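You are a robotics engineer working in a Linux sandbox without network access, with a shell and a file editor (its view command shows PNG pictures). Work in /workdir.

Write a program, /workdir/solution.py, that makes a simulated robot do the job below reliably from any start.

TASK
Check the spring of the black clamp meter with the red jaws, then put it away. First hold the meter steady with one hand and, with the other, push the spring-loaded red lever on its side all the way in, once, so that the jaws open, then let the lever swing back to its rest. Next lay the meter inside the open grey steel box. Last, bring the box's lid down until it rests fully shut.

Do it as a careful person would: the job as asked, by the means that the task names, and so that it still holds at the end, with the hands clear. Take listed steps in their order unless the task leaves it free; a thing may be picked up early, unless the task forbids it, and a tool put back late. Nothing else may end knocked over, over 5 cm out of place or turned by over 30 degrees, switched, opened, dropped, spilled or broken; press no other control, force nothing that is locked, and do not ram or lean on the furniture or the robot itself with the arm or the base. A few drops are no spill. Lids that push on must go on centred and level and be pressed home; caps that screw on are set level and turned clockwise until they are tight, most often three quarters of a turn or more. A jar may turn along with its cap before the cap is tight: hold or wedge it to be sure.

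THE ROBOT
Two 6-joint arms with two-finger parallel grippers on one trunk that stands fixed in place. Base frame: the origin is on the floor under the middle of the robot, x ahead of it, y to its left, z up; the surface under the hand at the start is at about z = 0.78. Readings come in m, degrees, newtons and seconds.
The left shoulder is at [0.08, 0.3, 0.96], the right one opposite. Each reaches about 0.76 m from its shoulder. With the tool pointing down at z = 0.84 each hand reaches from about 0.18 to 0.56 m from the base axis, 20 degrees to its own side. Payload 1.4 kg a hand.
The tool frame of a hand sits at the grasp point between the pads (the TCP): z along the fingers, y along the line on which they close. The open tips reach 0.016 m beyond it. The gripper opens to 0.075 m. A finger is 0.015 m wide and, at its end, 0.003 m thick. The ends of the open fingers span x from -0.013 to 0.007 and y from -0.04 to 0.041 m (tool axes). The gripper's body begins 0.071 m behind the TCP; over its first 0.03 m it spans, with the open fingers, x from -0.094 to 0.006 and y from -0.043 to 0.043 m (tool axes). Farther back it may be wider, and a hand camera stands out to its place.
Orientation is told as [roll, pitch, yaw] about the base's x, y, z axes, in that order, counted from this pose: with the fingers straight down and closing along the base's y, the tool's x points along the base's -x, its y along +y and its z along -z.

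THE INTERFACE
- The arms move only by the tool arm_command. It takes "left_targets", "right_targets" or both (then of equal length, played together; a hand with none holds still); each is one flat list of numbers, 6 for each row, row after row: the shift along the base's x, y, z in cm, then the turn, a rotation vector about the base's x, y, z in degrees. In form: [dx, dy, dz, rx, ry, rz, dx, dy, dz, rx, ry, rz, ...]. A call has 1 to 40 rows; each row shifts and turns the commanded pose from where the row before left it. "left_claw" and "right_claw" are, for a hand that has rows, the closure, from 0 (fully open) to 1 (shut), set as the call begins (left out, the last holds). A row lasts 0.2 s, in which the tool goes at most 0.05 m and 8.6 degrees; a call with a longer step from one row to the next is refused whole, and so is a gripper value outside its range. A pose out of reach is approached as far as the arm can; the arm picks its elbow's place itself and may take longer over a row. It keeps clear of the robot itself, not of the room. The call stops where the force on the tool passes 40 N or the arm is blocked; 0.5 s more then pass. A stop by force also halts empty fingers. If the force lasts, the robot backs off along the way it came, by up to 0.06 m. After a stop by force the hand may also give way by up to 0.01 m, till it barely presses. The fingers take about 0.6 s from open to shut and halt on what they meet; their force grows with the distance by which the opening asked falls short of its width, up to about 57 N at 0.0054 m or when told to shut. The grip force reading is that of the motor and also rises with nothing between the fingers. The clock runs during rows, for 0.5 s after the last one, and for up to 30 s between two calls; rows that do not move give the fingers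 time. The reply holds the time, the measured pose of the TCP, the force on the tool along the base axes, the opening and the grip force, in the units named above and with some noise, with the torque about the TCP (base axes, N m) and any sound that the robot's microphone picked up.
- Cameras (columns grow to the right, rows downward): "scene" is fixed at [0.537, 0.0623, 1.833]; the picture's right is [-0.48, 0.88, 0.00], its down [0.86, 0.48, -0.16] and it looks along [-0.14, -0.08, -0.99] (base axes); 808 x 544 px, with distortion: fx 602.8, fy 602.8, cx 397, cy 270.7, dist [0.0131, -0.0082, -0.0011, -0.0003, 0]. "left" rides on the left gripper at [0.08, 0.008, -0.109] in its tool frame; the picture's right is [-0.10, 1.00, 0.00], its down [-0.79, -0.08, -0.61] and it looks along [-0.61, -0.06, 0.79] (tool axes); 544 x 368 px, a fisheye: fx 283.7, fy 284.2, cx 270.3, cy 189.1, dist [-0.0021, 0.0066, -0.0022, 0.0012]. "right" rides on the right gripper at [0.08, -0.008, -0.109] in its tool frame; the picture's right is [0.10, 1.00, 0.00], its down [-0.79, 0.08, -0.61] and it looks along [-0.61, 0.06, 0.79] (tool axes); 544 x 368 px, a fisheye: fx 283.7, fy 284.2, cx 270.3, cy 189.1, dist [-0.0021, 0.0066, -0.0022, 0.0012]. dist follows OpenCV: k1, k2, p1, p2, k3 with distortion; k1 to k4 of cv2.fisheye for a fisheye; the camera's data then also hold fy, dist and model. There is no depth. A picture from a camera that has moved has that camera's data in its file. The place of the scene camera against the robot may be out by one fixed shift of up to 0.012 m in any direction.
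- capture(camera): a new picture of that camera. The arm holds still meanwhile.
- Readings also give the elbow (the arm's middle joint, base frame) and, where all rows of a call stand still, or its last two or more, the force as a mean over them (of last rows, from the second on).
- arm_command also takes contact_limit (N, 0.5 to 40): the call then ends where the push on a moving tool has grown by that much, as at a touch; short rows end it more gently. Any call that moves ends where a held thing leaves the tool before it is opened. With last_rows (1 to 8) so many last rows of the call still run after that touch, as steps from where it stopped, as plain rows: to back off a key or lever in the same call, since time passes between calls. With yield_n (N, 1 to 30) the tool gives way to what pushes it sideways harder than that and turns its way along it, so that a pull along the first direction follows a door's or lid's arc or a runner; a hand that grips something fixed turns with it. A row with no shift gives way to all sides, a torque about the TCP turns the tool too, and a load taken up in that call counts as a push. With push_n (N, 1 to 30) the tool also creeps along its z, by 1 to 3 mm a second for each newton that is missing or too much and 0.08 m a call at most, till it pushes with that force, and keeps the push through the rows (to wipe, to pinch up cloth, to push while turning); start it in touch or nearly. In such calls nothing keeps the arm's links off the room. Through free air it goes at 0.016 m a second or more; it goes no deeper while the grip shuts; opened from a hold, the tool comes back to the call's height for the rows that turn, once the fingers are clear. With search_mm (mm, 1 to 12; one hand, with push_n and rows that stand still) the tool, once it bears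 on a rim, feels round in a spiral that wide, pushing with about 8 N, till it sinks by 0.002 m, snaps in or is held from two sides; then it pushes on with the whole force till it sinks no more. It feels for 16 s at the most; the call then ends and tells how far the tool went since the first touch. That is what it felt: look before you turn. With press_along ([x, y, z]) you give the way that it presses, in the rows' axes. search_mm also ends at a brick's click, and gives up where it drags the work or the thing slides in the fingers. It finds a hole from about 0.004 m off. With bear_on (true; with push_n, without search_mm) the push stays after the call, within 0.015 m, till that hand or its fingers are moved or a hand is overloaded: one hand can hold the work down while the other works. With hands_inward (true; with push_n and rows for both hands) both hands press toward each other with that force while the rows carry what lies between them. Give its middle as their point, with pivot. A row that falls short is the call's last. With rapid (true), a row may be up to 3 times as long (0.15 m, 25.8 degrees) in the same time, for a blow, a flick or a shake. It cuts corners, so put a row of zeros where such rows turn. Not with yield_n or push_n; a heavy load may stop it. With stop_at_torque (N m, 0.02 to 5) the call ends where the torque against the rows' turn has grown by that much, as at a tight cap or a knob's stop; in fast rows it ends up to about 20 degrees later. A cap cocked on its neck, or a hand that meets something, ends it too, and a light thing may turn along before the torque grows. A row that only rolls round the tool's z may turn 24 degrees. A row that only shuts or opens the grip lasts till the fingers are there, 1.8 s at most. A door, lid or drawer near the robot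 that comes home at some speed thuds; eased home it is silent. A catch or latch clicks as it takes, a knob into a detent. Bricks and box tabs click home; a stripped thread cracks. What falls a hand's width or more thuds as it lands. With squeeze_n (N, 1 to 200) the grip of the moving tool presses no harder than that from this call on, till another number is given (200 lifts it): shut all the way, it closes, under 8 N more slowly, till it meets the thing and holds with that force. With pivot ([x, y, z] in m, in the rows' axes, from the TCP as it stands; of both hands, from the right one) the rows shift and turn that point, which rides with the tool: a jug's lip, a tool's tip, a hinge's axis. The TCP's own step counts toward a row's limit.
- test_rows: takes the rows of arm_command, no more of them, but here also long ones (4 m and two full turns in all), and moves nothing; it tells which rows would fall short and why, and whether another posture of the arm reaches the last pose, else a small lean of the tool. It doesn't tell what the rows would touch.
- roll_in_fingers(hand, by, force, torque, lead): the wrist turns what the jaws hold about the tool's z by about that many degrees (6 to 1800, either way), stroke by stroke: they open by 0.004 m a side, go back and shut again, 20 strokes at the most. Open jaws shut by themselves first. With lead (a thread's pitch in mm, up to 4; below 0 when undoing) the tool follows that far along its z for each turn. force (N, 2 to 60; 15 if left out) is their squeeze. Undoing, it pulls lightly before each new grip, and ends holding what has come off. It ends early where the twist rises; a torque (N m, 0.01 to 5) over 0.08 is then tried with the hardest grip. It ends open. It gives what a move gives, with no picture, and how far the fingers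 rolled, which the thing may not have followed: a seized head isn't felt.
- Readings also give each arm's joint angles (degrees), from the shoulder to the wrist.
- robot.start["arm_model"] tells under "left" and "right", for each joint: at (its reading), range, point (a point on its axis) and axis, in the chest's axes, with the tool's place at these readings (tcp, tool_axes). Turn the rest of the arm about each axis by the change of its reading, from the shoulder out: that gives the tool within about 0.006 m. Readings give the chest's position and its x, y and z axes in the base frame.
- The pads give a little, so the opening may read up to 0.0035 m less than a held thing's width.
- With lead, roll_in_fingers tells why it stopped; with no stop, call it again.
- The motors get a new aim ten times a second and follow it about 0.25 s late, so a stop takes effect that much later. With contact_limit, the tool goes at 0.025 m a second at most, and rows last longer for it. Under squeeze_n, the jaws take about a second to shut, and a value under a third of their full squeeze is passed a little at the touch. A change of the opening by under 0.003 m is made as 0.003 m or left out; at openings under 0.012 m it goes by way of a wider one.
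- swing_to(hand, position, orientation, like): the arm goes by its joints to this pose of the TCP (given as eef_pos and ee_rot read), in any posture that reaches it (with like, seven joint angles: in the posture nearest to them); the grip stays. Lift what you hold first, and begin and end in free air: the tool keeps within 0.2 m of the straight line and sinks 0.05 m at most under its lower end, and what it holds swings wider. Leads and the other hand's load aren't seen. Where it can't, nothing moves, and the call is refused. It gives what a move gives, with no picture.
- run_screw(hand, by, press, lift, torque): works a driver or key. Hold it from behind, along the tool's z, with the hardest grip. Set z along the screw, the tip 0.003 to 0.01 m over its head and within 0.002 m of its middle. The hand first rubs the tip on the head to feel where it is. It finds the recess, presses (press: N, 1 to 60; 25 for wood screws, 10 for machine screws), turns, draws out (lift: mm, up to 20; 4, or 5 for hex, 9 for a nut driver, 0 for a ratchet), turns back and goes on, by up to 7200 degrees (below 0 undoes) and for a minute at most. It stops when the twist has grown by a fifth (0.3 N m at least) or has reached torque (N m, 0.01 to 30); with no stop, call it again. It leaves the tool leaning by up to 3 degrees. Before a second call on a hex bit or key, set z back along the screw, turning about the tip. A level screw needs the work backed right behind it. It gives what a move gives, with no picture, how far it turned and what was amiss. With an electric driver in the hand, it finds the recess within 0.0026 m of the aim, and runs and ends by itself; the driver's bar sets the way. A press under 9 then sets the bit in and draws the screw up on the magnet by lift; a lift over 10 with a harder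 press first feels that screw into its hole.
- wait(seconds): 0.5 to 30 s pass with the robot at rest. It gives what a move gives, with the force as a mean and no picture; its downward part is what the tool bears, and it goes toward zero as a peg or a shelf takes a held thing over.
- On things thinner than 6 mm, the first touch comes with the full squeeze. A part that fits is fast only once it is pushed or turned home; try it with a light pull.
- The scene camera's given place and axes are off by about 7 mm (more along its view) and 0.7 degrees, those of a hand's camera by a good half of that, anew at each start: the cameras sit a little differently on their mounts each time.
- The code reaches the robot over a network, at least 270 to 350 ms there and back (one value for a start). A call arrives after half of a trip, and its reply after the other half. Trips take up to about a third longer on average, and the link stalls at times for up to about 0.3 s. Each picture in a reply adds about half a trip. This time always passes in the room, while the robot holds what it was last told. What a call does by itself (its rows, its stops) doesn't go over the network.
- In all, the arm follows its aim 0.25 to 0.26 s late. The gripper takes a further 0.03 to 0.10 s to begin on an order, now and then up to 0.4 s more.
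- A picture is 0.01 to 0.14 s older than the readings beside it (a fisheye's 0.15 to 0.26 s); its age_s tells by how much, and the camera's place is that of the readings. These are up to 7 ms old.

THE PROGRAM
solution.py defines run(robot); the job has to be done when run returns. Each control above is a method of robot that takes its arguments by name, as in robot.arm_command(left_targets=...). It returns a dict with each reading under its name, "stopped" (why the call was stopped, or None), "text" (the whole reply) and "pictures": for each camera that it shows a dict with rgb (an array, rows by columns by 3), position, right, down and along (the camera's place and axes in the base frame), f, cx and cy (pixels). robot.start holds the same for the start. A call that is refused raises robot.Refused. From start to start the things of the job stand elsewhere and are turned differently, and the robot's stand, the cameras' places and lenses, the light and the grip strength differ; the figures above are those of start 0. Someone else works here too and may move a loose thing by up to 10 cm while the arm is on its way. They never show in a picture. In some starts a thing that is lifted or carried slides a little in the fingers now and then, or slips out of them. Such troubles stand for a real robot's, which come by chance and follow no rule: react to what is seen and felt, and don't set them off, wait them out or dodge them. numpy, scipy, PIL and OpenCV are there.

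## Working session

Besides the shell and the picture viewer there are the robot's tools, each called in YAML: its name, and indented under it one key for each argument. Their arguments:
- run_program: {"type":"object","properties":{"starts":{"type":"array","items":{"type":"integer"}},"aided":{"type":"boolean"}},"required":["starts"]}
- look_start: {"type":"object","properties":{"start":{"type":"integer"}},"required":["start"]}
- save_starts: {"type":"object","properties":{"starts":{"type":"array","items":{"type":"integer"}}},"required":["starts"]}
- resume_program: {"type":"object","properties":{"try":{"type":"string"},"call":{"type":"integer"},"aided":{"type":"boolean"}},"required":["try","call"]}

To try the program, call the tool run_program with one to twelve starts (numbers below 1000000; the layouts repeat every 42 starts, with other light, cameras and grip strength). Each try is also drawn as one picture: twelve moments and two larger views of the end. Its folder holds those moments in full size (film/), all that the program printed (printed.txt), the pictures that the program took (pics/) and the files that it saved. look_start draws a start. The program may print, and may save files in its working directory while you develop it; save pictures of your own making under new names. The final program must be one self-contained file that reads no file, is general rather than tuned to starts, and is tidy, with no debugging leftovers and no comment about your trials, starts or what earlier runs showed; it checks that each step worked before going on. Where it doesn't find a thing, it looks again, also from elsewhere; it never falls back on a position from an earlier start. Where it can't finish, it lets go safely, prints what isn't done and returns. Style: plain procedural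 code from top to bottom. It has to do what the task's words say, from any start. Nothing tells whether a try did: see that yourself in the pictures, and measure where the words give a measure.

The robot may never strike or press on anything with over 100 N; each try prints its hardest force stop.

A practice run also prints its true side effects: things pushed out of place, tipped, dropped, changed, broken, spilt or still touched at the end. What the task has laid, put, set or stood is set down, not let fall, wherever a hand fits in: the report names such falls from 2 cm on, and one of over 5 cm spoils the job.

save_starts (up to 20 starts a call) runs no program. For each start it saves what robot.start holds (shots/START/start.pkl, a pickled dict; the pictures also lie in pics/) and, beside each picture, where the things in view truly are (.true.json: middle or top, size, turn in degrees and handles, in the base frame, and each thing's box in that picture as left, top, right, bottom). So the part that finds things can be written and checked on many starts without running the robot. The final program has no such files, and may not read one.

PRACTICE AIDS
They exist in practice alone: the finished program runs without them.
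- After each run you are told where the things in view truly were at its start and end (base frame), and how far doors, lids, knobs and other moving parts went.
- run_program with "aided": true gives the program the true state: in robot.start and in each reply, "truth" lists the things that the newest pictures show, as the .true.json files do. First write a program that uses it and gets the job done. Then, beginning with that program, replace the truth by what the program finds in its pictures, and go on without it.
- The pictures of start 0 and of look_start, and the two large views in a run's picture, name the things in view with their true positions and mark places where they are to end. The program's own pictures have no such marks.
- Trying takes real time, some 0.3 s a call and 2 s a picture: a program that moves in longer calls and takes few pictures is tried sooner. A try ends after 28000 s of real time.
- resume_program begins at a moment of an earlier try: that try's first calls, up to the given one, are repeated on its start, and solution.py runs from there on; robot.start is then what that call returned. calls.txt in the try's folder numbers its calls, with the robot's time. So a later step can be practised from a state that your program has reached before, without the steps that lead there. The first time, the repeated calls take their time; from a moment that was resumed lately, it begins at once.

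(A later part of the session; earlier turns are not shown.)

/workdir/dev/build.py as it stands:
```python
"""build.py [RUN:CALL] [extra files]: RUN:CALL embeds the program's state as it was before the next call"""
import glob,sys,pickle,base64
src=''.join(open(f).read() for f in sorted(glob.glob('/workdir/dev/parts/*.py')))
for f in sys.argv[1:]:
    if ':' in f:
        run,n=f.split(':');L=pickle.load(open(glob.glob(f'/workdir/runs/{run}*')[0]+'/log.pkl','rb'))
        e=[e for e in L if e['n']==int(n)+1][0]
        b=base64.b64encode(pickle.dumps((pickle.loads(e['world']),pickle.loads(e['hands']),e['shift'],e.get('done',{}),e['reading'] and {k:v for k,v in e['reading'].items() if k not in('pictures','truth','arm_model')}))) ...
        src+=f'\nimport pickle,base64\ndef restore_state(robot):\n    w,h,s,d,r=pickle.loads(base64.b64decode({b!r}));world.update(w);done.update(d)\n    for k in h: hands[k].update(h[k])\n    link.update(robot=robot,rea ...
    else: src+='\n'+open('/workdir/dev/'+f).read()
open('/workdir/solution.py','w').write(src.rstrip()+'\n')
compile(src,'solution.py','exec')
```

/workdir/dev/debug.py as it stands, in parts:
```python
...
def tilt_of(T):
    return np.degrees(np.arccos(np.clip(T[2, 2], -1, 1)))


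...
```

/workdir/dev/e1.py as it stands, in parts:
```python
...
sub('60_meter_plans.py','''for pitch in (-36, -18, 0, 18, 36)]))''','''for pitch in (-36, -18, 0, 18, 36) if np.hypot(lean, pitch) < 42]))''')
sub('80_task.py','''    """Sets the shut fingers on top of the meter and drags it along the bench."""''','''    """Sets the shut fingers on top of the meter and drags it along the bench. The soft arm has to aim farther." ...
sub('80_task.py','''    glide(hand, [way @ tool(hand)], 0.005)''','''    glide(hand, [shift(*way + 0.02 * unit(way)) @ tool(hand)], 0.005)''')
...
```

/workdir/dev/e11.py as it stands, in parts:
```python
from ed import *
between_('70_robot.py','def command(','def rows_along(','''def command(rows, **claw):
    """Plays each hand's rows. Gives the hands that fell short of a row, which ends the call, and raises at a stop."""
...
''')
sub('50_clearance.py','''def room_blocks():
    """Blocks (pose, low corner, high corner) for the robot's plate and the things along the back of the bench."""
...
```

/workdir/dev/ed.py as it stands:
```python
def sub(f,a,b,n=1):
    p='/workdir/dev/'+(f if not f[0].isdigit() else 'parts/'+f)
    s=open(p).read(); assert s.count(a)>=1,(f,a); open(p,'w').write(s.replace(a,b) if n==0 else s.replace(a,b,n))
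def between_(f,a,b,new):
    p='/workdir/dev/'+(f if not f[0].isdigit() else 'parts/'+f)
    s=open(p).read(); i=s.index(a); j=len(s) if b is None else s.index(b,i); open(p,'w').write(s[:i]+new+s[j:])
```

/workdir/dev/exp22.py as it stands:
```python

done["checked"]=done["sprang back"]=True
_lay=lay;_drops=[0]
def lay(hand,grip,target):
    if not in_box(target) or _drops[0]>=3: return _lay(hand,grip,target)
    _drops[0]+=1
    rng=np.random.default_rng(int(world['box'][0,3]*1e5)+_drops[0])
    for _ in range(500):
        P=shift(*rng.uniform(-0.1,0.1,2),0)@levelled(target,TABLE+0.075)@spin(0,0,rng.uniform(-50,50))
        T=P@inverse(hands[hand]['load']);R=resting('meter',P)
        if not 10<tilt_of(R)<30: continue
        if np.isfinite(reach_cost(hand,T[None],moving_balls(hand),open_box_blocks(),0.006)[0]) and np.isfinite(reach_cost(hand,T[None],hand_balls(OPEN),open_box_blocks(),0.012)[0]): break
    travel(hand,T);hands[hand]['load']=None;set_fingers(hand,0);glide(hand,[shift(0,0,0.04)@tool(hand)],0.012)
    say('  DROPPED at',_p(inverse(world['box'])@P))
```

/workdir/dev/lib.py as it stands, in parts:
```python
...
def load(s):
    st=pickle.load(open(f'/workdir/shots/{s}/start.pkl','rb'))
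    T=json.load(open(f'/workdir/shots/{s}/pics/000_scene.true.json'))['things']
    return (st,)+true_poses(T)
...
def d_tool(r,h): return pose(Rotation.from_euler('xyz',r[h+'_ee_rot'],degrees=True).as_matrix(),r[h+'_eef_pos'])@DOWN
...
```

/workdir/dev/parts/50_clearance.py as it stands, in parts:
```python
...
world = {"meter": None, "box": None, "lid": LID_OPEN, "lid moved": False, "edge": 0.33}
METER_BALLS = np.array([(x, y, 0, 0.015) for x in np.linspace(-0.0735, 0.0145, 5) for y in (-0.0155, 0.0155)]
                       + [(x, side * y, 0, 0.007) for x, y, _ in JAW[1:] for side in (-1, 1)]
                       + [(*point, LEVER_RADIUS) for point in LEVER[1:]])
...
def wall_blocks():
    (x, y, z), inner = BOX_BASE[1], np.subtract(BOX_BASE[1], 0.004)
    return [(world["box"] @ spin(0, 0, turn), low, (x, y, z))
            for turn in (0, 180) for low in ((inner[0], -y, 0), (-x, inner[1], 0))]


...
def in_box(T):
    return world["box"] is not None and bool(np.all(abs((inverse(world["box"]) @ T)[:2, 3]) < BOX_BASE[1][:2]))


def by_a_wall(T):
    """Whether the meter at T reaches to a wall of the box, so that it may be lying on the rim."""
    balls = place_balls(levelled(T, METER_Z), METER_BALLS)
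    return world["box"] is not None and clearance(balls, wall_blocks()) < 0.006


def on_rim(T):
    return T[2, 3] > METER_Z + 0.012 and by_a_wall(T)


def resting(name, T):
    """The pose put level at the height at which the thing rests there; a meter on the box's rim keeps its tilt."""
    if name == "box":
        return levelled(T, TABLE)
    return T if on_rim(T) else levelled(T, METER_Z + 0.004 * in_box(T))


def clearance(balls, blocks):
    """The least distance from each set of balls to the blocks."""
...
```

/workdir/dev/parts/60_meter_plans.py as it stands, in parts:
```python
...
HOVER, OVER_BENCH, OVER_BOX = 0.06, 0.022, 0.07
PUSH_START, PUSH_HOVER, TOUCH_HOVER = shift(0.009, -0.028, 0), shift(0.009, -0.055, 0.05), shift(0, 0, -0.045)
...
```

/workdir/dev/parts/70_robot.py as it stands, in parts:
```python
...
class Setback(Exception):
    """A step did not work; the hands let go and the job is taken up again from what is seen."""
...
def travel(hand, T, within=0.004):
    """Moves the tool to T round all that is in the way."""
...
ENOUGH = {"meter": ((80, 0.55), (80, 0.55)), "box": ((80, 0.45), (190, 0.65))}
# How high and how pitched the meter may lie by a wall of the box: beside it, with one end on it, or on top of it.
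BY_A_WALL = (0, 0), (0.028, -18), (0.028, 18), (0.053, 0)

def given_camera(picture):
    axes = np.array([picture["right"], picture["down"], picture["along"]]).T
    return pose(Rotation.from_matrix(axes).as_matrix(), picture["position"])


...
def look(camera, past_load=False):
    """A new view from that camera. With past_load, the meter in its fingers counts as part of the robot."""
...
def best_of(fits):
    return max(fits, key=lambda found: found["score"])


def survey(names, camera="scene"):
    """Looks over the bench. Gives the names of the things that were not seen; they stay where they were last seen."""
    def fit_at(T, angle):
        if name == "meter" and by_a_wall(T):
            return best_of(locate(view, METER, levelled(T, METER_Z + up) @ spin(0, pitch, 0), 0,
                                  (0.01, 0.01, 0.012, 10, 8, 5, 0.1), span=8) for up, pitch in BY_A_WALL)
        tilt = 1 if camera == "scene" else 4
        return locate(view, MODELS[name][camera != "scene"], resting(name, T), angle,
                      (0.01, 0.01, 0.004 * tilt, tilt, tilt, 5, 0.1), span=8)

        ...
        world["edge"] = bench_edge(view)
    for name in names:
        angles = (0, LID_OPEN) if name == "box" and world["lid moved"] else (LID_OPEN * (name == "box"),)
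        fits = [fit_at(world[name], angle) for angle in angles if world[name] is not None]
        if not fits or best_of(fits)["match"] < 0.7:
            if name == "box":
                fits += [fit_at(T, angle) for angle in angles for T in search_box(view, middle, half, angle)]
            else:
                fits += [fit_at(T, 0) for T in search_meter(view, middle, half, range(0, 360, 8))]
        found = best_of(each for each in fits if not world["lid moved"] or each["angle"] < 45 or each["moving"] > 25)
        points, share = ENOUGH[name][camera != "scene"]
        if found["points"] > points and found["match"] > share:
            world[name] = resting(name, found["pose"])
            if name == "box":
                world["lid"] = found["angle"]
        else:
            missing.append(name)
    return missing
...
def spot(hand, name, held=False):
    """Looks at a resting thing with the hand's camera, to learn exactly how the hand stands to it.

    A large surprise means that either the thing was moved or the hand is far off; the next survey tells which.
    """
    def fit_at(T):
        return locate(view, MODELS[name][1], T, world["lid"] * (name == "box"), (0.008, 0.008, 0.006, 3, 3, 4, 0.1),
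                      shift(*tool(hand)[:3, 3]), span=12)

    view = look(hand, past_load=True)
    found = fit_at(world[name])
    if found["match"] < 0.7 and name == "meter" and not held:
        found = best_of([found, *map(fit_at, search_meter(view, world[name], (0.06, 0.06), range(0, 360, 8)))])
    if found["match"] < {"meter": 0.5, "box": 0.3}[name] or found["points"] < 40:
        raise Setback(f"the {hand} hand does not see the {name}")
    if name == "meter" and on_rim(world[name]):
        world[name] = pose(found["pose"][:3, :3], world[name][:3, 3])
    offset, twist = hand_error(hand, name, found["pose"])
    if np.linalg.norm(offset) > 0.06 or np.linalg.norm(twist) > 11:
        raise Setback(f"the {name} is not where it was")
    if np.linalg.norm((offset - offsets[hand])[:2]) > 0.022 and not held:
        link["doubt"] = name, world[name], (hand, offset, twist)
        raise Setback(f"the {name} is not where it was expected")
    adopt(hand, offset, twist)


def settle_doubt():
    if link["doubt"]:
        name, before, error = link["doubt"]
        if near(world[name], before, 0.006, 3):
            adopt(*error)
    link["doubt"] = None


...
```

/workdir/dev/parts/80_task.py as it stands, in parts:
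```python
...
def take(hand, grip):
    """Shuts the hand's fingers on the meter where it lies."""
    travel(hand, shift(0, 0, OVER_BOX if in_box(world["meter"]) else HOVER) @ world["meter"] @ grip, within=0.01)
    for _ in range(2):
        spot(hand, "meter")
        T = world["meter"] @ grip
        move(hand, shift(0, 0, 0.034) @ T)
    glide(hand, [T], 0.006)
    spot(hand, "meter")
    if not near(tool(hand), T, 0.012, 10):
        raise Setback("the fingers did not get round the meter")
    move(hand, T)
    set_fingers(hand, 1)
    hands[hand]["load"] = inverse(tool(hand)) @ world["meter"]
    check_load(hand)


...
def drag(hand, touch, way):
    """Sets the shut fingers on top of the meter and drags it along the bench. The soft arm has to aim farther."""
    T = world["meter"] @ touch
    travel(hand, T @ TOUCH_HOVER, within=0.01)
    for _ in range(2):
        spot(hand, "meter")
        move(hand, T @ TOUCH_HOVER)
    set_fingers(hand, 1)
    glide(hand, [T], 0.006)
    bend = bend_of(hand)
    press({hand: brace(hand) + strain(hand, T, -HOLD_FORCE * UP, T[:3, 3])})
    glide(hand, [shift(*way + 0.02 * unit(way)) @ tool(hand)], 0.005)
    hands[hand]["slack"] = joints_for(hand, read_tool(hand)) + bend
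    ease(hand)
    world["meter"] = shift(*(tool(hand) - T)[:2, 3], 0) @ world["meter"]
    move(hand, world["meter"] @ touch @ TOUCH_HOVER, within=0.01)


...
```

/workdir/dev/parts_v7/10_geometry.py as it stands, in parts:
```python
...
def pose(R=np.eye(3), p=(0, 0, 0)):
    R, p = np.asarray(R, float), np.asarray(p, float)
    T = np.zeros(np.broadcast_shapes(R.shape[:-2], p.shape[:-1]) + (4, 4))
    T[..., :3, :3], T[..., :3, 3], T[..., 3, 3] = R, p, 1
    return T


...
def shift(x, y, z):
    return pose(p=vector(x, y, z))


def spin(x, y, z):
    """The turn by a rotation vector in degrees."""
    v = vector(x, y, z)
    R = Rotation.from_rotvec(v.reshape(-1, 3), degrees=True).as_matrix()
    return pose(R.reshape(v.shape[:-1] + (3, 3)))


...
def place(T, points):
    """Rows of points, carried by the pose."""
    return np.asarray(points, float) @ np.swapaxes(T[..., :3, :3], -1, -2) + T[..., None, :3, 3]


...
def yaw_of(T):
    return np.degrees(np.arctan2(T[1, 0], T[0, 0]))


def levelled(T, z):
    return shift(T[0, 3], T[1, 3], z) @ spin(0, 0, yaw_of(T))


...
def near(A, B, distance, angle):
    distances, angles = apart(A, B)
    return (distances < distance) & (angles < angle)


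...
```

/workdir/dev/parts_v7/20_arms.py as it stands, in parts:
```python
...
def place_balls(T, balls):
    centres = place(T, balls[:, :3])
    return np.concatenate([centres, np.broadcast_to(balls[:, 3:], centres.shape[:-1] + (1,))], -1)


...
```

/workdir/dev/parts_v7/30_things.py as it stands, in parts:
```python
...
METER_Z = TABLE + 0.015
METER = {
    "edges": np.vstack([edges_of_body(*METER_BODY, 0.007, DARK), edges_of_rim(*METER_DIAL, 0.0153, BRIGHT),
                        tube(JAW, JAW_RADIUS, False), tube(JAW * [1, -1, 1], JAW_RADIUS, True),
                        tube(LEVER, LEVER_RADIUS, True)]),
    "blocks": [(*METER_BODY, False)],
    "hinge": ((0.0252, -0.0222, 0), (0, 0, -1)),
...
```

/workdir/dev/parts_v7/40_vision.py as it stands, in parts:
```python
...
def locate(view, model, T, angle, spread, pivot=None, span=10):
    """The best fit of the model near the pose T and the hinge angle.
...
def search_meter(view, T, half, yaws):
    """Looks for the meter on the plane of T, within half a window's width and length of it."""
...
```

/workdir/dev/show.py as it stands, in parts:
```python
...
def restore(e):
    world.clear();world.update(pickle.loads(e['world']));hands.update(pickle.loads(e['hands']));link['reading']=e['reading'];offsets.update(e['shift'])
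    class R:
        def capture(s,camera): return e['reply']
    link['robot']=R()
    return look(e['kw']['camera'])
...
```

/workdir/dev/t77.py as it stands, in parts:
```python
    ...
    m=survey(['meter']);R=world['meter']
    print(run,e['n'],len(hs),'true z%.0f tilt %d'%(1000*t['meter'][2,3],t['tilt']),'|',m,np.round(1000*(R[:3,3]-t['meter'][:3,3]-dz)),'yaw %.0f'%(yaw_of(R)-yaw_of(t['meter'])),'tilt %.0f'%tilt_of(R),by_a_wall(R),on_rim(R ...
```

```bash
cd /workdir/dev; python - <<'E'
from ed import *
between_('70_robot.py','        if name == "meter" and by_a_wall(T):','        tilt = 1 if camera','')
sub('70_robot.py','''                fits += [fit_at(T, 0) for T in search_meter(view, middle, half, range(0, 360, 8))]
''','''                fits += [fit_at(lie, 0) for T in search_meter(view, middle, half, range(0, 360, 8)) for lie in lies(T)]
''')
between_('70_robot.py','# How high and how pitched','\n\ndef given_camera','')
sub('70_robot.py','''    if name == "meter" and on_rim(world[name]):
        world[name] = pose(found["pose"][:3, :3], world[name][:3, 3])
''','')
sub('50_clearance.py','''def resting(name, T):''','''def lies(T):
    """The ways the meter may be lying there: flat, and by a wall also with either end or both on the rim."""
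    ways = [(0, 0)] + [(0.028, -18), (0.028, 18), (0.053, 0)] * by_a_wall(T)
    return [levelled(T, METER_Z + up) @ spin(0, pitch, 0) for up, pitch in ways]


def resting(name, T):''')
sub('50_clearance.py','''    return world["box"] is not None and clearance(balls, wall_blocks()) < 0.006''','''    return world["box"] is not None and bool(clearance(balls, wall_blocks()) < 0.006)''')
sub('70_robot.py','''def settle_doubt():''','''def sound_out(hand):
    """Tells from close by how a meter in or on the box lies. The box sets the hand right, and the hand the meter."""
    before = world["meter"]
    if in_box(before) or by_a_wall(before):
        spot(hand, "box")
        view = look(hand)
        found = best_of(locate(view, METER, T, 0, (0.008, 0.008, 0.01, 9, 6, 4, 0.1), span=12)
                        for T in [before, *lies(before)])
        if found["match"] > 0.5:
            world["meter"] = resting("meter", found["pose"])
        if not near(world["meter"], before, 0.015, 10):
            raise Setback("the meter lies otherwise than it seemed")


def settle_doubt():''')
sub('80_task.py','''    travel(hand, shift(0, 0, OVER_BOX if in_box(world["meter"]) else HOVER) @ world["meter"] @ grip, within=0.01)
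    for _ in range(2):
        spot(hand, "meter")
        T = world["meter"] @ grip
''','''    travel(hand, shift(0, 0, OVER_BOX if in_box(world["meter"]) else HOVER) @ world["meter"] @ grip, within=0.01)
    sound_out(hand)
    T = world["meter"] @ grip
    for _ in range(2):
        spot(hand, "meter")
''')
sub('80_task.py','''    T = world["meter"] @ touch
    travel(hand, T @ TOUCH_HOVER, within=0.01)
''','''    travel(hand, world["meter"] @ touch @ TOUCH_HOVER, within=0.01)
    sound_out(hand)
    T = world["meter"] @ touch
''')
E
cat > t78.py <<'E'
from show import *
S=pickle.load(open('rim.pkl','rb'));ims=[]
def rep(R,t,dz): return '%s yaw %.0f tilt %.0f'%(np.round(1000*(R[:3,3]-t['meter'][:3,3]-dz)),(yaw_of(R)-yaw_of(t['meter'])+180)%360-180,tilt_of(R))
for run,e,hs in S:
    v=restore(e);t=e['truth'];dz=world['box'][:3,3]-t['box'][:3,3]
    if t['meter'][2,3]<0.5: continue
    m=survey(['meter']);R=world['meter']
    print(run,e['n'],'true z%.0f tilt %d'%(1000*t['meter'][2,3],t['tilt']),'|',m,rep(R,t,dz))
    hs=[h for h in hs if (shift(*(-t['meter'][:3,3]))@d_tool(h['reading'],h['kw']['camera']))[2,3]>0.03 and np.linalg.norm((d_tool(h['reading'],h['kw']['camera'])-t['meter'])[:3,3])<0.13]
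    for h in hs[:1]+hs[3::5][:2]:
        v=restore(h);world['meter']=R;hand=h['kw']['camera'];msg=''
        try: sound_out(hand)
        except Setback as x: msg=str(x)
        try: spot(hand,'meter')
        except Setback as x: msg+=' / '+str(x)
        print('      ',h['n'],rep(world['meter'],t,dz),msg)
E
python t78.py
```

```text
062_start226 115 true z823 tilt 16 | [] [-1. -1. -0.] yaw -0 tilt 18
063_start213 24 true z799 tilt 0 | [] [1. 2. 0.] yaw -0 tilt 0
       26 [5. 1. 0.] yaw 0 tilt 0 
063_start213 43 true z825 tilt 17 | [] [ 2. -0. -1.] yaw 1 tilt 18
       49 [ 3. -2. -4.] yaw -0 tilt 17 
063_start213 68 true z832 tilt 25 | [] [ 3.  3. -8.] yaw 2 tilt 18
       71 [ 4.  1. -4.] yaw -0 tilt 25 the meter lies otherwise than it seemed
       99 [  4.  -0. -13.] yaw 1 tilt 20 the meter lies otherwise than it seemed
       134 [  4.  -0. -13.] yaw 1 tilt 20 the meter lies otherwise than it seemed
063_start222 52 true z799 tilt 0 | [] [3. 1. 0.] yaw 1 tilt 0
       54 [1. 1. 0.] yaw 2 tilt 0 
063_start222 69 true z799 tilt 0 | [] [2. 2. 0.] yaw 1 tilt 0
       71 [ 3. -2.  0.] yaw 1 tilt 0 
063_start222 85 true z835 tilt 29 | [] [  1.  -1. -11.] yaw 6 tilt 18
       87 [ 3. -2. -9.] yaw 1 tilt 27 the meter lies otherwise than it seemed
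       103 [ 3. -2. -9.] yaw 1 tilt 27 the meter lies otherwise than it seemed
       130 [ 4. -3. -7.] yaw 1 tilt 28 the meter lies otherwise than it seemed
063_start226 47 true z848 tilt 0 | [] [-5.  2. -2.] yaw -1 tilt 0
063_start228 56 true z799 tilt 0 | [] [-2.  1.  0.] yaw 1 tilt 0
       58 [-0.  5.  0.] yaw 1 tilt 0 
063_start228 75 true z823 tilt 17 | [] [  3.  10. -24.] yaw -2 tilt 0
       77 [ 1. -4. -3.] yaw 1 tilt 17 the meter lies otherwise than it seemed
063_start228 96 true z823 tilt 16 | [] [  5.   9. -24.] yaw 0 tilt 0
       98 [ 4.  3. -3.] yaw 1 tilt 17 the meter lies otherwise than it seemed
063_start228 134 true z799 tilt 0 | [] [-4. -1.  0.] yaw 1 tilt 0
063_start230 23 true z826 tilt 19 | [] [ 3.  1. -1.] yaw 1 tilt 18
       25 [ 2.  1. -4.] yaw 0 tilt 19 
063_start230 43 true z845 tilt 8 | [] [2. 0. 1.] yaw -1 tilt 0
       45 [ 5.  4. -1.] yaw -1 tilt 7 
       61 [ 4.  2. -0.] yaw -0 tilt 8 
       86 [ 3.  1. -1.] yaw -0 tilt 8 
063_start235 83 true z799 tilt 0 | [] [ 1. -1.  0.] yaw 0 tilt 0
       85 [ 3. -1.  0.] yaw 0 tilt 0 
063_start235 114 true z824 tilt 17 | [] [ 1. -0. -2.] yaw -1 tilt 18
       116 [ 3. -0. -4.] yaw -0 tilt 17 
063_start235 133 true z844 tilt 9 | [] [ -4.   1. -26.] yaw -2 tilt 18
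       135 [-7.  4.  8.] yaw 2 tilt 8 the meter lies otherwise than it seemed
064_start213 26 true z822 tilt 15 | [] [ 2.  2. -0.] yaw -0 tilt 18
       28 [ 4.  2. -4.] yaw 0 tilt 15 
       46 [ 4.  2. -4.] yaw 0 tilt 15 
       76 [ 3.  2. -3.] yaw 0 tilt 16 
064_start222 74 true z848 tilt 0 | [] [ 10.  -8. -49.] yaw 1 tilt 0
       80 [ 1.  1. -3.] yaw 1 tilt 1 the meter lies otherwise than it seemed
064_start222 93 true z799 tilt 0 | [] [1. 2. 0.] yaw -1 tilt 0
       95 [ 0. -6.  0.] yaw 2 tilt 0 
       113 [-1. -6.  0.] yaw 2 tilt 0 
       145 [ 10. -13.   0.] yaw 2 tilt 0 the meter lies otherwise than it seemed
064_start222 191 true z848 tilt 0 | [] [ -1.  -1. -24.] yaw -1 tilt 18
       193 [-1.  3. -7.] yaw 1 tilt 1 the meter lies otherwise than it seemed
064_start226 126 true z818 tilt 21 | [] [ -5.   8. -19.] yaw -1 tilt 0
       128 [-0. -0.  1.] yaw 2 tilt 17 the meter lies otherwise than it seemed
       146 [-5. 13.  4.] yaw 2 tilt 23 the meter lies otherwise than it seemed
       176 [-7. -1.  3.] yaw 0 tilt 23 the meter lies otherwise than it seemed
064_start226 186 true z799 tilt 0 | [] [-4.  5.  0.] yaw -1 tilt 0
       188 [-18.   0.   0.] yaw -1 tilt 0 
064_start226 217 true z799 tilt 0 | [] [-4.  3.  0.] yaw -1 tilt 0
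064_start230 27 true z799 tilt 0 | [] [1. 1. 0.] yaw 0 tilt 0
       29 [-1. -1.  0.] yaw -0 tilt 0 
064_start230 44 true z799 tilt 0 | [] [ 1. -2.  0.] yaw -0 tilt 0
       46 [ 2. -3.  0.] yaw -0 tilt 0 
064_start230 63 true z799 tilt 0 | [] [ 3. -2.  0.] yaw -0 tilt 0
       65 [ 5. -1.  0.] yaw -0 tilt 0 
064_start230 79 true z799 tilt 0 | [] [ 2. -2.  0.] yaw 0 tilt 0
       81 [ 2. -3.  0.] yaw -0 tilt 0 
064_start230 104 true z799 tilt 0 | [] [ 2. -3.  0.] yaw 1 tilt 0
064_start235 57 true z799 tilt 0 | [] [ 2. -2.  0.] yaw 0 tilt 0
       59 [5. 0. 0.] yaw 0 tilt 0 
064_start235 80 true z799 tilt 0 | [] [ 1. -1.  0.] yaw 1 tilt 0
       82 [4. 2. 0.] yaw 1 tilt 0 
064_start235 99 true z799 tilt 0 | [] [ 1. -2.  0.] yaw 0 tilt 0
       101 [4. 1. 0.] yaw 0 tilt 0 
064_start235 124 true z799 tilt 0 | [] [ 1. -1.  0.] yaw 0 tilt 0
```

```bash
cd /workdir/dev; python - <<'E'
from ed import *
sub('50_clearance.py','''    return T[2, 3] > METER_Z + 0.012 and by_a_wall(T)''','''    return place(T, METER_BALLS[:, :3])[:, 2].max() > METER_Z + 0.025 and by_a_wall(T)''')
E
cd ../runs; grep -n "== carry left g0 roll0 to (546 189 799 y158)" -A32 064_start235/trace.txt | cut -c1-150; grep -n "== carry left g19 roll-6" -A42 064_start226/trace.txt | cut -c1-150
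```

```text
146:== carry left g0 roll0 to (546 189 799 y158) BOX from (518 202 799 y-179)
147-81 t178 l 23  [576.8 223.5 885. ] F [ 0.4  0.2 -0.6] gap 74.7 
148-82 cap left lever -0.0 lid 105.0 M (532 221 799 y-180) 0 B (560 208 780 y147) 0
149-  adopt left offset [-17.9 -15.6  -6. ] twist [-1.4  4.  -2.3] mount 0.95
150-  fit 82 meter 0.94/128 a-0.0 mv11 n1
151-83 t180 l 6  [574.5 217.4 847.7] F [-3.5  2.5  2.1] gap 74.7 
152-84 cap left lever -0.0 lid 105.0 M (532 221 799 y-180) 0 B (560 208 780 y147) 0
153-  adopt left offset [-18.  -15.5  -5.8] twist [-1.8  4.  -2.3] mount 0.95
154-  fit 84 meter 0.89/153 a-0.0 mv20 n1
155-85 t183 l 8  [574.2 217.8 811.8] F [-3.5  1.7  2.4] gap 74.7 
156-86 cap left lever -0.0 lid 105.0 M (532 221 799 y-180) 0 B (560 208 780 y147) 0
157-  adopt left offset [-18.6 -17.5  -6.9] twist [-1.4  4.3 -2.2] mount 0.95
158-  fit 86 meter 0.86/153 a-0.0 mv28 n1
159-87 t185 l 1  [574.6 218.  810.9] F [1.9 0.  2.5] gap 59.9 
160-88 cap left lever -0.0 lid 105.0 M (532 219 799 y180) 0 B (560 208 780 y147) 0
161-  fit 88 meter 0.80/142 a-0.0 mv28 n1
162-  load [-37.9  -0.1   5.4] tilt 0.3
163-89 t188 l 8  [565.8 220.2 861.4] F [-0.2  0.2 -7. ] gap 59.9 
164-90 t190 l 4  [575.8 216.7 881.2] F [ 3.8 -1.2 -5.2] gap 59.9 
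165-91 cap left lever -0.0 lid 105.0 M (533 218 867 y-180) 1 B (560 208 780 y147) 0
166-  fit 91 meter 0.73/144 a-0.0 mv25 n1
167-  load [-37.4  -0.2   5.6] tilt 0.8
168-92 t194 l 8  [642.2 140.9 863.1] F [-1.2  1.3 -3.1] gap 59.9 
169-93 t197 l 14  [663.4 134.2 862.1] F [ 4.4  0.7 11.2] gap 59.9 
170-94 t199 l 1  [659.3 135.8 834.1] F [ 2.1 -0.4  5.3] gap 74.9 
171-95 t201 l 6  [650.3 139.2 853.5] F [-4.8  2.1 -1.5] gap 74.9 
172-96 t203 l 9  [611.1 177.6 935.1] F [ 6.1 -2.3  1.2] gap 74.9 
173-97 t209 l 22  [237.8 555.4 948.4] F [ 0.1  0.5 -1. ] gap 74.9 
174-98 cap scene lever -0.0 lid 105.0 M (565 172 799 y166) 0 B (560 208 780 y147) 0
175-  fit 98 box 0.77/232 a105.0 mv91 n1
176-  survey missing [] edge 0.388 (609 118 845 y177) (546 189 780 y148)
177-99 cap scene lever -0.0 lid 105.0 M (565 172 799 y166) 0 B (560 208 780 y147) 0
178-  fit 99 meter 0.95/219 a-0.0 mv64 n17
363:== carry left g19 roll-6 to (473 179 799 y-86) BOX from (466 203 799 y-69)
364-187 t480 l 31  [468.9 250.3 865.7] F [ 6.3 -1.  -0.2] gap 75.0 
365-188 cap left lever -0.0 lid 105.0 M (478 196 799 y-68) 0 B (480 177 780 y95) 0
366-  adopt left offset [-12.    5.6   1.6] twist [-5.3 -3.2 -1.7] mount 0.92
367-  fit 188 meter 0.97/218 a0.0 mv55 n1
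368-189 t483 l 5  [459.9 247.3 842.7] F [ 3.4 -0.2  0.4] gap 75.0 
369-190 cap left lever -0.0 lid 105.0 M (478 196 799 y-68) 0 B (480 177 780 y95) 0
370-  adopt left offset [-11.4   4.6   0.7] twist [-5.4 -3.1 -1.3] mount 0.92
371-  fit 190 meter 0.93/219 a0.0 mv53 n1
372-191 t486 l 8  [459.  246.3 807.6] F [-1.1 -0.3  2.2] gap 75.0 
373-192 cap left lever -0.0 lid 105.0 M (478 196 799 y-68) 0 B (480 177 780 y95) 0
374-  adopt left offset [-11.1   4.9   0.2] twist [-5.3 -3.4 -1.2] mount 0.92
375-  fit 192 meter 0.79/187 a0.0 mv27 n1
376-193 t489 l 1  [459.4 246.3 807.4] F [-2.7  0.1  1.8] gap 61.5 
377-194 cap left lever -0.0 lid 105.0 M (478 196 799 y-68) 0 B (480 177 780 y95) 0
378-  fit 194 meter 0.73/155 a0.0 mv16 n1
379-  load [-51.5   0.9   8.6] tilt 0.4
380-195 t492 l 8  [456.8 247.2 864.5] F [ 0.2  0.1 -5.4] gap 61.2 
381-196 t494 l 3  [458.6 245.7 877.9] F [-2.1 -0.4 -5.6] gap 61.2 
382-197 cap left lever -0.0 lid 105.0 M (476 196 868 y-69) 1 B (480 177 780 y95) 0
383-  fit 197 meter 0.74/156 a0.0 mv16 n1
384-  load [-51.3   0.7   8.6] tilt 1.0
385-198 t499 l 15  [532.5 173.3 817.8] F [ 7.1 -2.9  6.5] gap 60.4 
386-199 t501 l 9  [566.6 161.7 850.4] F [ 1.3 -0.8 15.6] gap 59.8 
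387-200 t503 l 5  [571.5 167.  843.8] F [-1.7 -4.  27.1] gap 60.0 
388-201 t505 l 5 stopped in row 3 (left hand): the arm was blocked; the commanded pose is now the measured one [578.5 170.8 848. ] F [1.4 0.2 0. ] gap
389-202 t509 l 15  [463.3 245.5 863.6] F [-3.   1.3 -4.2] gap 59.7 stops so far: 1
390-203 t511 l 3  [452.  245.  878.5] F [-4.1  1.9 -4.4] gap 59.7 stops so far: 1
391-204 t512 l 2  [457.6 246.6 877.1] F [ 6.7 -1.  -2.8] gap 59.7 stops so far: 1
392-205 cap left lever -0.0 lid 105.0 M (476 196 879 y-68) 11 B (472 179 780 y97) 0
393-  fit 205 meter 0.87/95 a-0.0 mv0 n1
394-  load [-50.3  -0.3   5. ] tilt 9.8
395-206 cap left lever -0.0 lid 105.0 M (476 196 879 y-68) 11 B (472 179 780 y97) 0
396-  adopt left offset [ 0.8 -6.2 -2.4] twist [-5.6 -3.4  0.9] mount 0.92
397-  fit 206 box 0.72/134 a105.0 mv29 n1
398-207 t515 l 4  [448.8 254.9 878.5] F [ 6.9 -0.9 -3.3] gap 59.7 stops so far: 1
399-208 cap left lever -0.0 lid 105.0 M (469 205 875 y-66) 5 B (472 179 780 y97) 0
400-  adopt left offset [ 1.5 -5.1 -2.5] twist [-4.8 -4.6  0.4] mount 0.92
401-  fit 208 box 0.79/119 a105.0 mv33 n1
402-209 t517 l 1  [445.2 254.3 877.7] F [ 6.  -1.3 -3. ] gap 59.7 stops so far: 1
403-210 t520 l 10  [448.1 254.3 823.8] F [-0.5  0.5 -2.2] gap 59.7 stops so far: 1
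404-211 t523 l 9  [447.9 255.9 806.7] F [ 2.4 -2.4  2.2] gap 59.7 stops so far: 1
405-212 t524 l 1  [447.2 255.6 806.1] F [ 1.1 -0.9  2.9] gap 74.6 stops so far: 1
```

```bash
cd /workdir/dev; python - <<'E'
from ed import *
sub('exp22.py','''        if not 10<tilt_of(R)<30: continue
''','''        if clearance(place_balls(levelled(P,METER_Z),METER_BALLS),wall_blocks())>-0.004 or not in_box(P) or P[0,3]<world['edge']+0.08: continue
''')
sub('exp22.py',''': break
    travel''',''': break
    else: return _lay(hand,grip,target)
    travel''')
E
awk 'length>120' parts/*; python build.py exp22.py debug.py
```

```text
(no output)
```

run_program:
  starts: [226,230,213,222,235,228,216]
  aided: true

```text
start 226: the program ran to its end; ended at 327 s after 151 calls; force stops 0; side effects: none; picture: runs/065_start226/film.png
truly, at the start (base frame, m): clamp meter middle [0.542, -0.07, 0.795], turned 39.0 degrees; clamp meter jaw lever middle [0.595, -0.062, 0.795], turned to -0.0 degrees (shut 0.0, open 24.0); cash box top [0.48, 0.177, 0.784], turned 95.0 degrees; cash box lid middle [0.35, 0.166, 0.914], turned to 105.0 degrees (shut 0.0, open 105.0); cash box middle [0.48, 0.177, 0.806], turned 95.0 degrees; inner red case latch middle [0.791, 0.426, 0.864], turned to 0.0 degrees (shut 0.0, open 110.0)
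truly, at the end (base frame, m): clamp meter middle [0.485, 0.18, 0.799], turned -85.0 degrees; clamp meter jaw lever middle [0.462, 0.133, 0.799], turned to -0.0 degrees (shut 0.0, open 24.0); cash box lid middle [0.482, 0.177, 0.856], turned to -0.0 degrees (shut 0.0, open 105.0)
truly, parts that move: clamp meter jaw lever turns from 0 (shut) to 24 (open) degrees: -0 at the start, -0 to -0 on the way, -0 at the end; cash box lid turns from 0 (shut) to 105 (open) degrees: 105 at the start, -0 to 105 on the way, -0 at the end; inner red case latch turns from 0 (shut) to 110 (open) degrees: 0 at the start, 0 to 0 on the way, 0 at the end; bit case latch turns from 0 (shut) to 100 (open) degrees: -0 at the start, -0 to -0 on the way, -0 at the end; carton end flap turns from -70 (shut) to 40 (open) degrees: -0.1 at the start, -0.1 to -0.1 on the way, -0.1 at the end
Setback: the robot stopped (stopped in row 8 (left hand): the held thing left the tool; the commanded pose is now the measured one)
Done: the spring is checked and the meter is shut in the box.

start 230: the program ran to its end; ended at 273 s after 124 calls; force stops 0; side effects: none; picture: runs/065_start230/film.png
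truly, at the start (base frame, m): clamp meter middle [0.349, -0.186, 0.795], turned -108.0 degrees; clamp meter jaw lever middle [0.31, -0.221, 0.795], turned to -0.0 degrees (shut 0.0, open 24.0); cash box top [0.471, 0.078, 0.784], turned -174.0 degrees; cash box lid middle [0.485, -0.051, 0.914], turned to 105.0 degrees (shut 0.0, open 105.0); cash box middle [0.471, 0.078, 0.806], turned -174.0 degrees; inner red case latch middle [0.691, 0.426, 0.864], turned to 0.0 degrees (shut 0.0, open 110.0); bit case lid middle [0.764, -0.397, 0.835], turned to -0.0 degrees (shut 0.0, open 100.0); wooden bit case middle [0.76, -0.398, 0.804], turned -83.0 degrees; grinding point middle [0.813, -0.28, 0.813], turned -84.0 degrees; grinding point middle [0.815, -0.298, 0.813], turned -83.0 degrees; grinding point middle [0.818, -0.316, 0.813], turned -83.0 degrees; grinding point middle [0.82, -0.334, 0.813], turned -83.0 degrees; grinding point middle [0.824, -0.371, 0.813], turned -83.0 degrees; grinding point middle [0.826, -0.389, 0.813], turned -83.0 degrees; grinding point middle [0.828, -0.407, 0.813], turned -83.0 degrees
truly, at the end (base frame, m): clamp meter middle [0.467, 0.081, 0.799], turned 6.0 degrees; clamp meter jaw lever middle [0.516, 0.06, 0.799], turned to -0.0 degrees (shut 0.0, open 24.0); cash box lid middle [0.471, 0.08, 0.856], turned to -0.0 degrees (shut 0.0, open 105.0); bit case latch middle [0.642, -0.411, 0.825], turned to -0.0 degrees (shut 0.0, open 100.0)
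truly, parts that move: clamp meter jaw lever turns from 0 (shut) to 24 (open) degrees: -0 at the start, -0 to -0 on the way, -0 at the end; cash box lid turns from 0 (shut) to 105 (open) degrees: 105 at the start, -0 to 105 on the way, -0 at the end; inner red case latch turns from 0 (shut) to 110 (open) degrees: 0 at the start, 0 to 0 on the way, 0 at the end; bit case lid turns from 0 (shut) to 100 (open) degrees: -0 at the start, -0 to -0 on the way, -0 at the end; bit case latch turns from 0 (shut) to 100 (open) degrees: -0 at the start, -0 to -0 on the way, -0 at the end
Done: the spring is checked and the meter is shut in the box.

start 213: the program ran to its end; ended at 411 s after 188 calls; force stops 0; side effects: none; picture: runs/065_start213/film.png
truly, at the start (base frame, m): clamp meter middle [0.543, -0.211, 0.795], turned -119.0 degrees; clamp meter jaw lever middle [0.498, -0.238, 0.795], turned to -0.0 degrees (shut 0.0, open 24.0); cash box top [0.533, 0.058, 0.784], turned -50.0 degrees; cash box lid middle [0.632, 0.142, 0.914], turned to 105.0 degrees (shut 0.0, open 105.0); cash box middle [0.533, 0.058, 0.806], turned -50.0 degrees; bit case latch middle [0.742, -0.411, 0.825], turned to -0.0 degrees (shut 0.0, open 100.0); inner red case latch middle [0.791, 0.426, 0.864], turned to 0.0 degrees (shut 0.0, open 110.0)
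truly, at the end (base frame, m): clamp meter middle [0.534, 0.063, 0.799], turned -50.0 degrees; cash box lid middle [0.531, 0.057, 0.856], turned to -0.0 degrees (shut 0.0, open 105.0)
truly, parts that move: clamp meter jaw lever turns from 0 (shut) to 24 (open) degrees: -0 at the start, -0 to -0 on the way, -0 at the end; cash box lid turns from 0 (shut) to 105 (open) degrees: 105 at the start, -0 to 105 on the way, -0 at the end; bit case latch turns from 0 (shut) to 100 (open) degrees: -0 at the start, -0 to -0 on the way, -0 at the end; inner red case latch turns from 0 (shut) to 110 (open) degrees: 0 at the start, 0 to 0 on the way, 0 at the end; bit case lid turns from 0 (shut) to 100 (open) degrees: -0 at the start, -0 to -0 on the way, -0 at the end; carton end flap turns from -70 (shut) to 40 (open) degrees: -0.1 at the start, -0.1 to -0.1 on the way, -0.1 at the end; carton bottom flap turns from -100 (shut) to 30 (open) degrees: 0.1 at the start, 0.1 to 0.1 on the way, 0.1 at the end
Setback: the meter is not where it was
Setback: the robot stopped (stopped in row 17 (right hand): the held thing left the tool; the commanded pose is now the measured one)
Setback: the robot stopped (stopped in row 4 (left hand): the held thing left the tool; the commanded pose is now the measured one)
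Setback: the robot stopped (stopped in row 7 (left hand): the held thing left the tool; the commanded pose is now the measured one)
Done: the spring is checked and the meter is shut in the box.

start 222: the program ran to its end; ended at 306 s after 137 calls; force stops 0; side effects: none; picture: runs/065_start222/film.png
truly, at the start (base frame, m): clamp meter middle [0.362, -0.252, 0.795], turned -131.0 degrees; clamp meter jaw lever middle [0.312, -0.27, 0.795], turned to -0.0 degrees (shut 0.0, open 24.0); cash box top [0.397, 0.2, 0.784], turned -88.0 degrees; cash box lid middle [0.527, 0.204, 0.914], turned to 105.0 degrees (shut 0.0, open 105.0); cash box middle [0.397, 0.2, 0.806], turned -88.0 degrees; bit case latch middle [0.642, -0.411, 0.825], turned to -0.0 degrees (shut 0.0, open 100.0); inner red case latch middle [0.691, 0.426, 0.864], turned to 0.0 degrees (shut 0.0, open 110.0); bit case lid middle [0.764, -0.397, 0.835], turned to -0.0 degrees (shut 0.0, open 100.0); wooden bit case middle [0.76, -0.398, 0.804], turned -83.0 degrees; grinding point middle [0.813, -0.28, 0.813], turned -84.0 degrees; grinding point middle [0.815, -0.298, 0.813], turned -83.0 degrees; grinding point middle [0.818, -0.316, 0.813], turned -83.0 degrees; grinding point middle [0.82, -0.334, 0.813], turned -83.0 degrees; grinding point middle [0.824, -0.371, 0.813], turned -83.0 degrees; grinding point middle [0.826, -0.389, 0.813], turned -83.0 degrees; grinding point middle [0.828, -0.407, 0.813], turned -83.0 degrees
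truly, at the end (base frame, m): clamp meter middle [0.396, 0.206, 0.799], turned 89.0 degrees; clamp meter jaw lever middle [0.423, 0.251, 0.799], turned to -0.0 degrees (shut 0.0, open 24.0); cash box lid middle [0.395, 0.199, 0.856], turned to -0.0 degrees (shut 0.0, open 105.0); cash box middle [0.398, 0.2, 0.806], turned -88.0 degrees
truly, parts that move: clamp meter jaw lever turns from 0 (shut) to 24 (open) degrees: -0 at the start, -0 to -0 on the way, -0 at the end; cash box lid turns from 0 (shut) to 105 (open) degrees: 105 at the start, -0 to 105 on the way, -0 at the end; bit case latch turns from 0 (shut) to 100 (open) degrees: -0 at the start, -0 to -0 on the way, -0 at the end; inner red case latch turns from 0 (shut) to 110 (open) degrees: 0 at the start, 0 to 0 on the way, 0 at the end; bit case lid turns from 0 (shut) to 100 (open) degrees: -0 at the start, -0 to -0 on the way, -0 at the end; carton end flap turns from -70 (shut) to 40 (open) degrees: -0.1 at the start, -0.1 to -0.1 on the way, -0.1 at the end
Done: the spring is checked and the meter is shut in the box.

start 235: the program ran to its end; ended at 288 s after 144 calls; force stops 0; side effects: none; picture: runs/065_start235/film.png
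truly, at the start (base frame, m): clamp meter middle [0.516, -0.189, 0.795], turned 18.0 degrees; clamp meter jaw lever middle [0.568, -0.2, 0.795], turned to -0.0 degrees (shut 0.0, open 24.0); cash box top [0.56, 0.208, 0.784], turned 148.0 degrees; cash box lid middle [0.49, 0.098, 0.914], turned to 105.0 degrees (shut 0.0, open 105.0); cash box middle [0.56, 0.208, 0.806], turned 148.0 degrees; bit case latch middle [0.742, -0.411, 0.825], turned to -0.0 degrees (shut 0.0, open 100.0); inner red case latch middle [0.791, 0.426, 0.864], turned to 0.0 degrees (shut 0.0, open 110.0)
truly, at the end (base frame, m): clamp meter middle [0.557, 0.208, 0.799], turned 148.0 degrees; clamp meter jaw lever middle [0.532, 0.254, 0.799], turned to -0.0 degrees (shut 0.0, open 24.0); cash box lid middle [0.561, 0.21, 0.856], turned to -0.0 degrees (shut 0.0, open 105.0)
truly, parts that move: clamp meter jaw lever turns from 0 (shut) to 24 (open) degrees: -0 at the start, -0 to -0 on the way, -0 at the end; cash box lid turns from 0 (shut) to 105 (open) degrees: 105 at the start, -0 to 105 on the way, -0 at the end; bit case latch turns from 0 (shut) to 100 (open) degrees: -0 at the start, -0 to -0 on the way, -0 at the end; inner red case latch turns from 0 (shut) to 110 (open) degrees: 0 at the start, 0 to 0 on the way, 0 at the end; bit case lid turns from 0 (shut) to 100 (open) degrees: -0 at the start, -0 to -0 on the way, -0 at the end; carton end flap turns from -70 (shut) to 40 (open) degrees: -0.1 at the start, -0.1 to -0.1 on the way, -0.1 at the end
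Setback: the meter is not where it was expected
Done: the spring is checked and the meter is shut in the box.

start 228: the program ran to its end; ended at 270 s after 118 calls; force stops 0; side effects: none; picture: runs/065_start228/film.png
truly, at the start (base frame, m): clamp meter middle [0.402, -0.072, 0.795], turned 142.0 degrees; clamp meter jaw lever middle [0.382, -0.023, 0.795], turned to -0.0 degrees (shut 0.0, open 24.0); cash box top [0.543, 0.165, 0.784], turned 89.0 degrees; cash box lid middle [0.413, 0.168, 0.914], turned to 105.0 degrees (shut 0.0, open 105.0); cash box middle [0.543, 0.165, 0.806], turned 89.0 degrees; inner red case latch middle [0.691, 0.426, 0.864], turned to 0.0 degrees (shut 0.0, open 110.0); bit case lid middle [0.764, -0.397, 0.835], turned to -0.0 degrees (shut 0.0, open 100.0); wooden bit case middle [0.76, -0.398, 0.804], turned -83.0 degrees; red case lid middle [0.808, 0.558, 0.893], turned to -0.0 degrees (shut 0.0, open 100.0); steel case middle [0.79, 0.558, 0.821], turned -89.0 degrees; lot tag middle [0.884, 0.417, 0.899], its own corners [[0.84, 0.468, 0.9], [0.878, 0.35, 0.899], [0.928, 0.366, 0.899], [0.889, 0.484, 0.9]], 100% lying open; tag string middle [0.823, 0.077, 0.978]; carton bottom flap middle [0.861, 0.148, 0.989], turned to 0.1 degrees (shut -100.0, open 30.0); outer red case latch middle [0.686, 0.685, 0.864], turned to 0.0 degrees (shut 0.0, open 110.0); carton end flap middle [0.843, 0.117, 1.03], turned to -0.1 degrees (shut -70.0, open 40.0); grinding point middle [0.826, -0.389, 0.813], turned -83.0 degrees
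truly, at the end (base frame, m): clamp meter middle [0.549, 0.164, 0.799], turned -99.0 degrees; clamp meter jaw lever middle [0.515, 0.123, 0.799], turned to -0.0 degrees (shut 0.0, open 24.0); cash box lid middle [0.549, 0.167, 0.856], turned to -0.0 degrees (shut 0.0, open 105.0); bit case latch middle [0.642, -0.411, 0.825], turned to -0.0 degrees (shut 0.0, open 100.0)
truly, parts that move: clamp meter jaw lever turns from 0 (shut) to 24 (open) degrees: -0 at the start, -0 to -0 on the way, -0 at the end; cash box lid turns from 0 (shut) to 105 (open) degrees: 105 at the start, -0 to 105 on the way, -0 at the end; inner red case latch turns from 0 (shut) to 110 (open) degrees: 0 at the start, 0 to 0 on the way, 0 at the end; bit case lid turns from 0 (shut) to 100 (open) degrees: -0 at the start, -0 to -0 on the way, -0 at the end; red case lid turns from 0 (shut) to 100 (open) degrees: -0 at the start, -0 to -0 on the way, -0 at the end; carton bottom flap turns from -100 (shut) to 30 (open) degrees: 0.1 at the start, 0.1 to 0.1 on the way, 0.1 at the end; outer red case latch turns from 0 (shut) to 110 (open) degrees: 0 at the start, 0 to 0 on the way, 0 at the end; carton end flap turns from -70 (shut) to 40 (open) degrees: -0.1 at the start, -0.1 to -0.1 on the way, -0.1 at the end
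Done: the spring is checked and the meter is shut in the box.

start 216: the program ran to its end; ended at 316 s after 142 calls; force stops 0; side effects: none; picture: runs/065_start216/film.png
truly, at the start (base frame, m): clamp meter middle [0.504, -0.084, 0.795], turned 116.0 degrees; clamp meter jaw lever middle [0.508, -0.031, 0.795], turned to -0.0 degrees (shut 0.0, open 24.0); cash box top [0.409, 0.216, 0.784], turned -34.0 degrees; cash box lid middle [0.482, 0.324, 0.914], turned to 105.0 degrees (shut 0.0, open 105.0); cash box middle [0.409, 0.216, 0.806], turned -34.0 degrees; bit case latch middle [0.642, -0.361, 0.825], turned to -0.0 degrees (shut 0.0, open 100.0); bit case lid middle [0.764, -0.347, 0.835], turned to -0.0 degrees (shut 0.0, open 100.0); wooden bit case middle [0.76, -0.348, 0.804], turned -83.0 degrees; grinding point middle [0.815, -0.248, 0.813], turned -83.0 degrees; grinding point middle [0.818, -0.266, 0.813], turned -83.0 degrees; grinding point middle [0.813, -0.23, 0.813], turned -84.0 degrees; grinding point middle [0.82, -0.284, 0.813], turned -83.0 degrees; grinding point middle [0.824, -0.321, 0.813], turned -83.0 degrees; inner red case latch middle [0.691, 0.476, 0.864], turned to 0.0 degrees (shut 0.0, open 110.0); grinding point middle [0.826, -0.339, 0.813], turned -83.0 degrees; grinding point middle [0.828, -0.357, 0.813], turned -83.0 degrees
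truly, at the end (base frame, m): clamp meter middle [0.406, 0.217, 0.799], turned 146.0 degrees; clamp meter jaw lever middle [0.382, 0.264, 0.799], turned to -0.0 degrees (shut 0.0, open 24.0); cash box lid middle [0.408, 0.214, 0.856], turned to -0.0 degrees (shut 0.0, open 105.0); cash box middle [0.409, 0.216, 0.806], turned -34.0 degrees
truly, parts that move: clamp meter jaw lever turns from 0 (shut) to 24 (open) degrees: -0 at the start, -0 to -0 on the way, -0 at the end; cash box lid turns from 0 (shut) to 105 (open) degrees: 105 at the start, -0 to 105 on the way, -0 at the end; bit case latch turns from 0 (shut) to 100 (open) degrees: -0 at the start, -0 to -0 on the way, -0 at the end; bit case lid turns from 0 (shut) to 100 (open) degrees: -0 at the start, -0 to -0 on the way, -0 at the end; inner red case latch turns from 0 (shut) to 110 (open) degrees: 0 at the start, 0 to 0 on the way, 0 at the end; carton end flap turns from -70 (shut) to 40 (open) degrees: -0.1 at the start, -0.1 to -0.1 on the way, -0.1 at the end; carton bottom flap turns from -100 (shut) to 30 (open) degrees: 0.1 at the start, 0.1 to 0.1 on the way, 0.1 at the end; carton top flap turns from -60 (shut) to 65 (open) degrees: 0 at the start, 0 to 0 on the way, 0 at the end
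Setback: the meter is not where it was
Setback: the meter is not where it was expected
Setback: the meter lies otherwise than it seemed
Done: the spring is checked and the meter is shut in the box.
```

```bash
cd /workdir/runs; for r in 065*; do echo $r $(awk '/DROPPED/{d=1} d&&/cap scene/{for(i=1;i<=NF;i++) if($i=="M") print "z" $(i+3) "/t" $(i+5); d=0}' $r/trace.txt) drags $(grep -c "== drag" $r/trace.txt); done
```

```text
065_start213 z826/t18 z799/t0 drags 1
065_start216 z818/t22 z799/t0 z799/t0 drags 0
065_start222 z821/t15 z799/t0 z817/t20 drags 0
065_start226 z799/t0 z799/t0 z799/t0 drags 0
065_start228 z825/t18 z817/t20 z799/t0 drags 0
065_start230 z799/t0 z799/t0 z823/t17 drags 1
065_start235 z799/t0 z799/t0 z799/t0 drags 0
```

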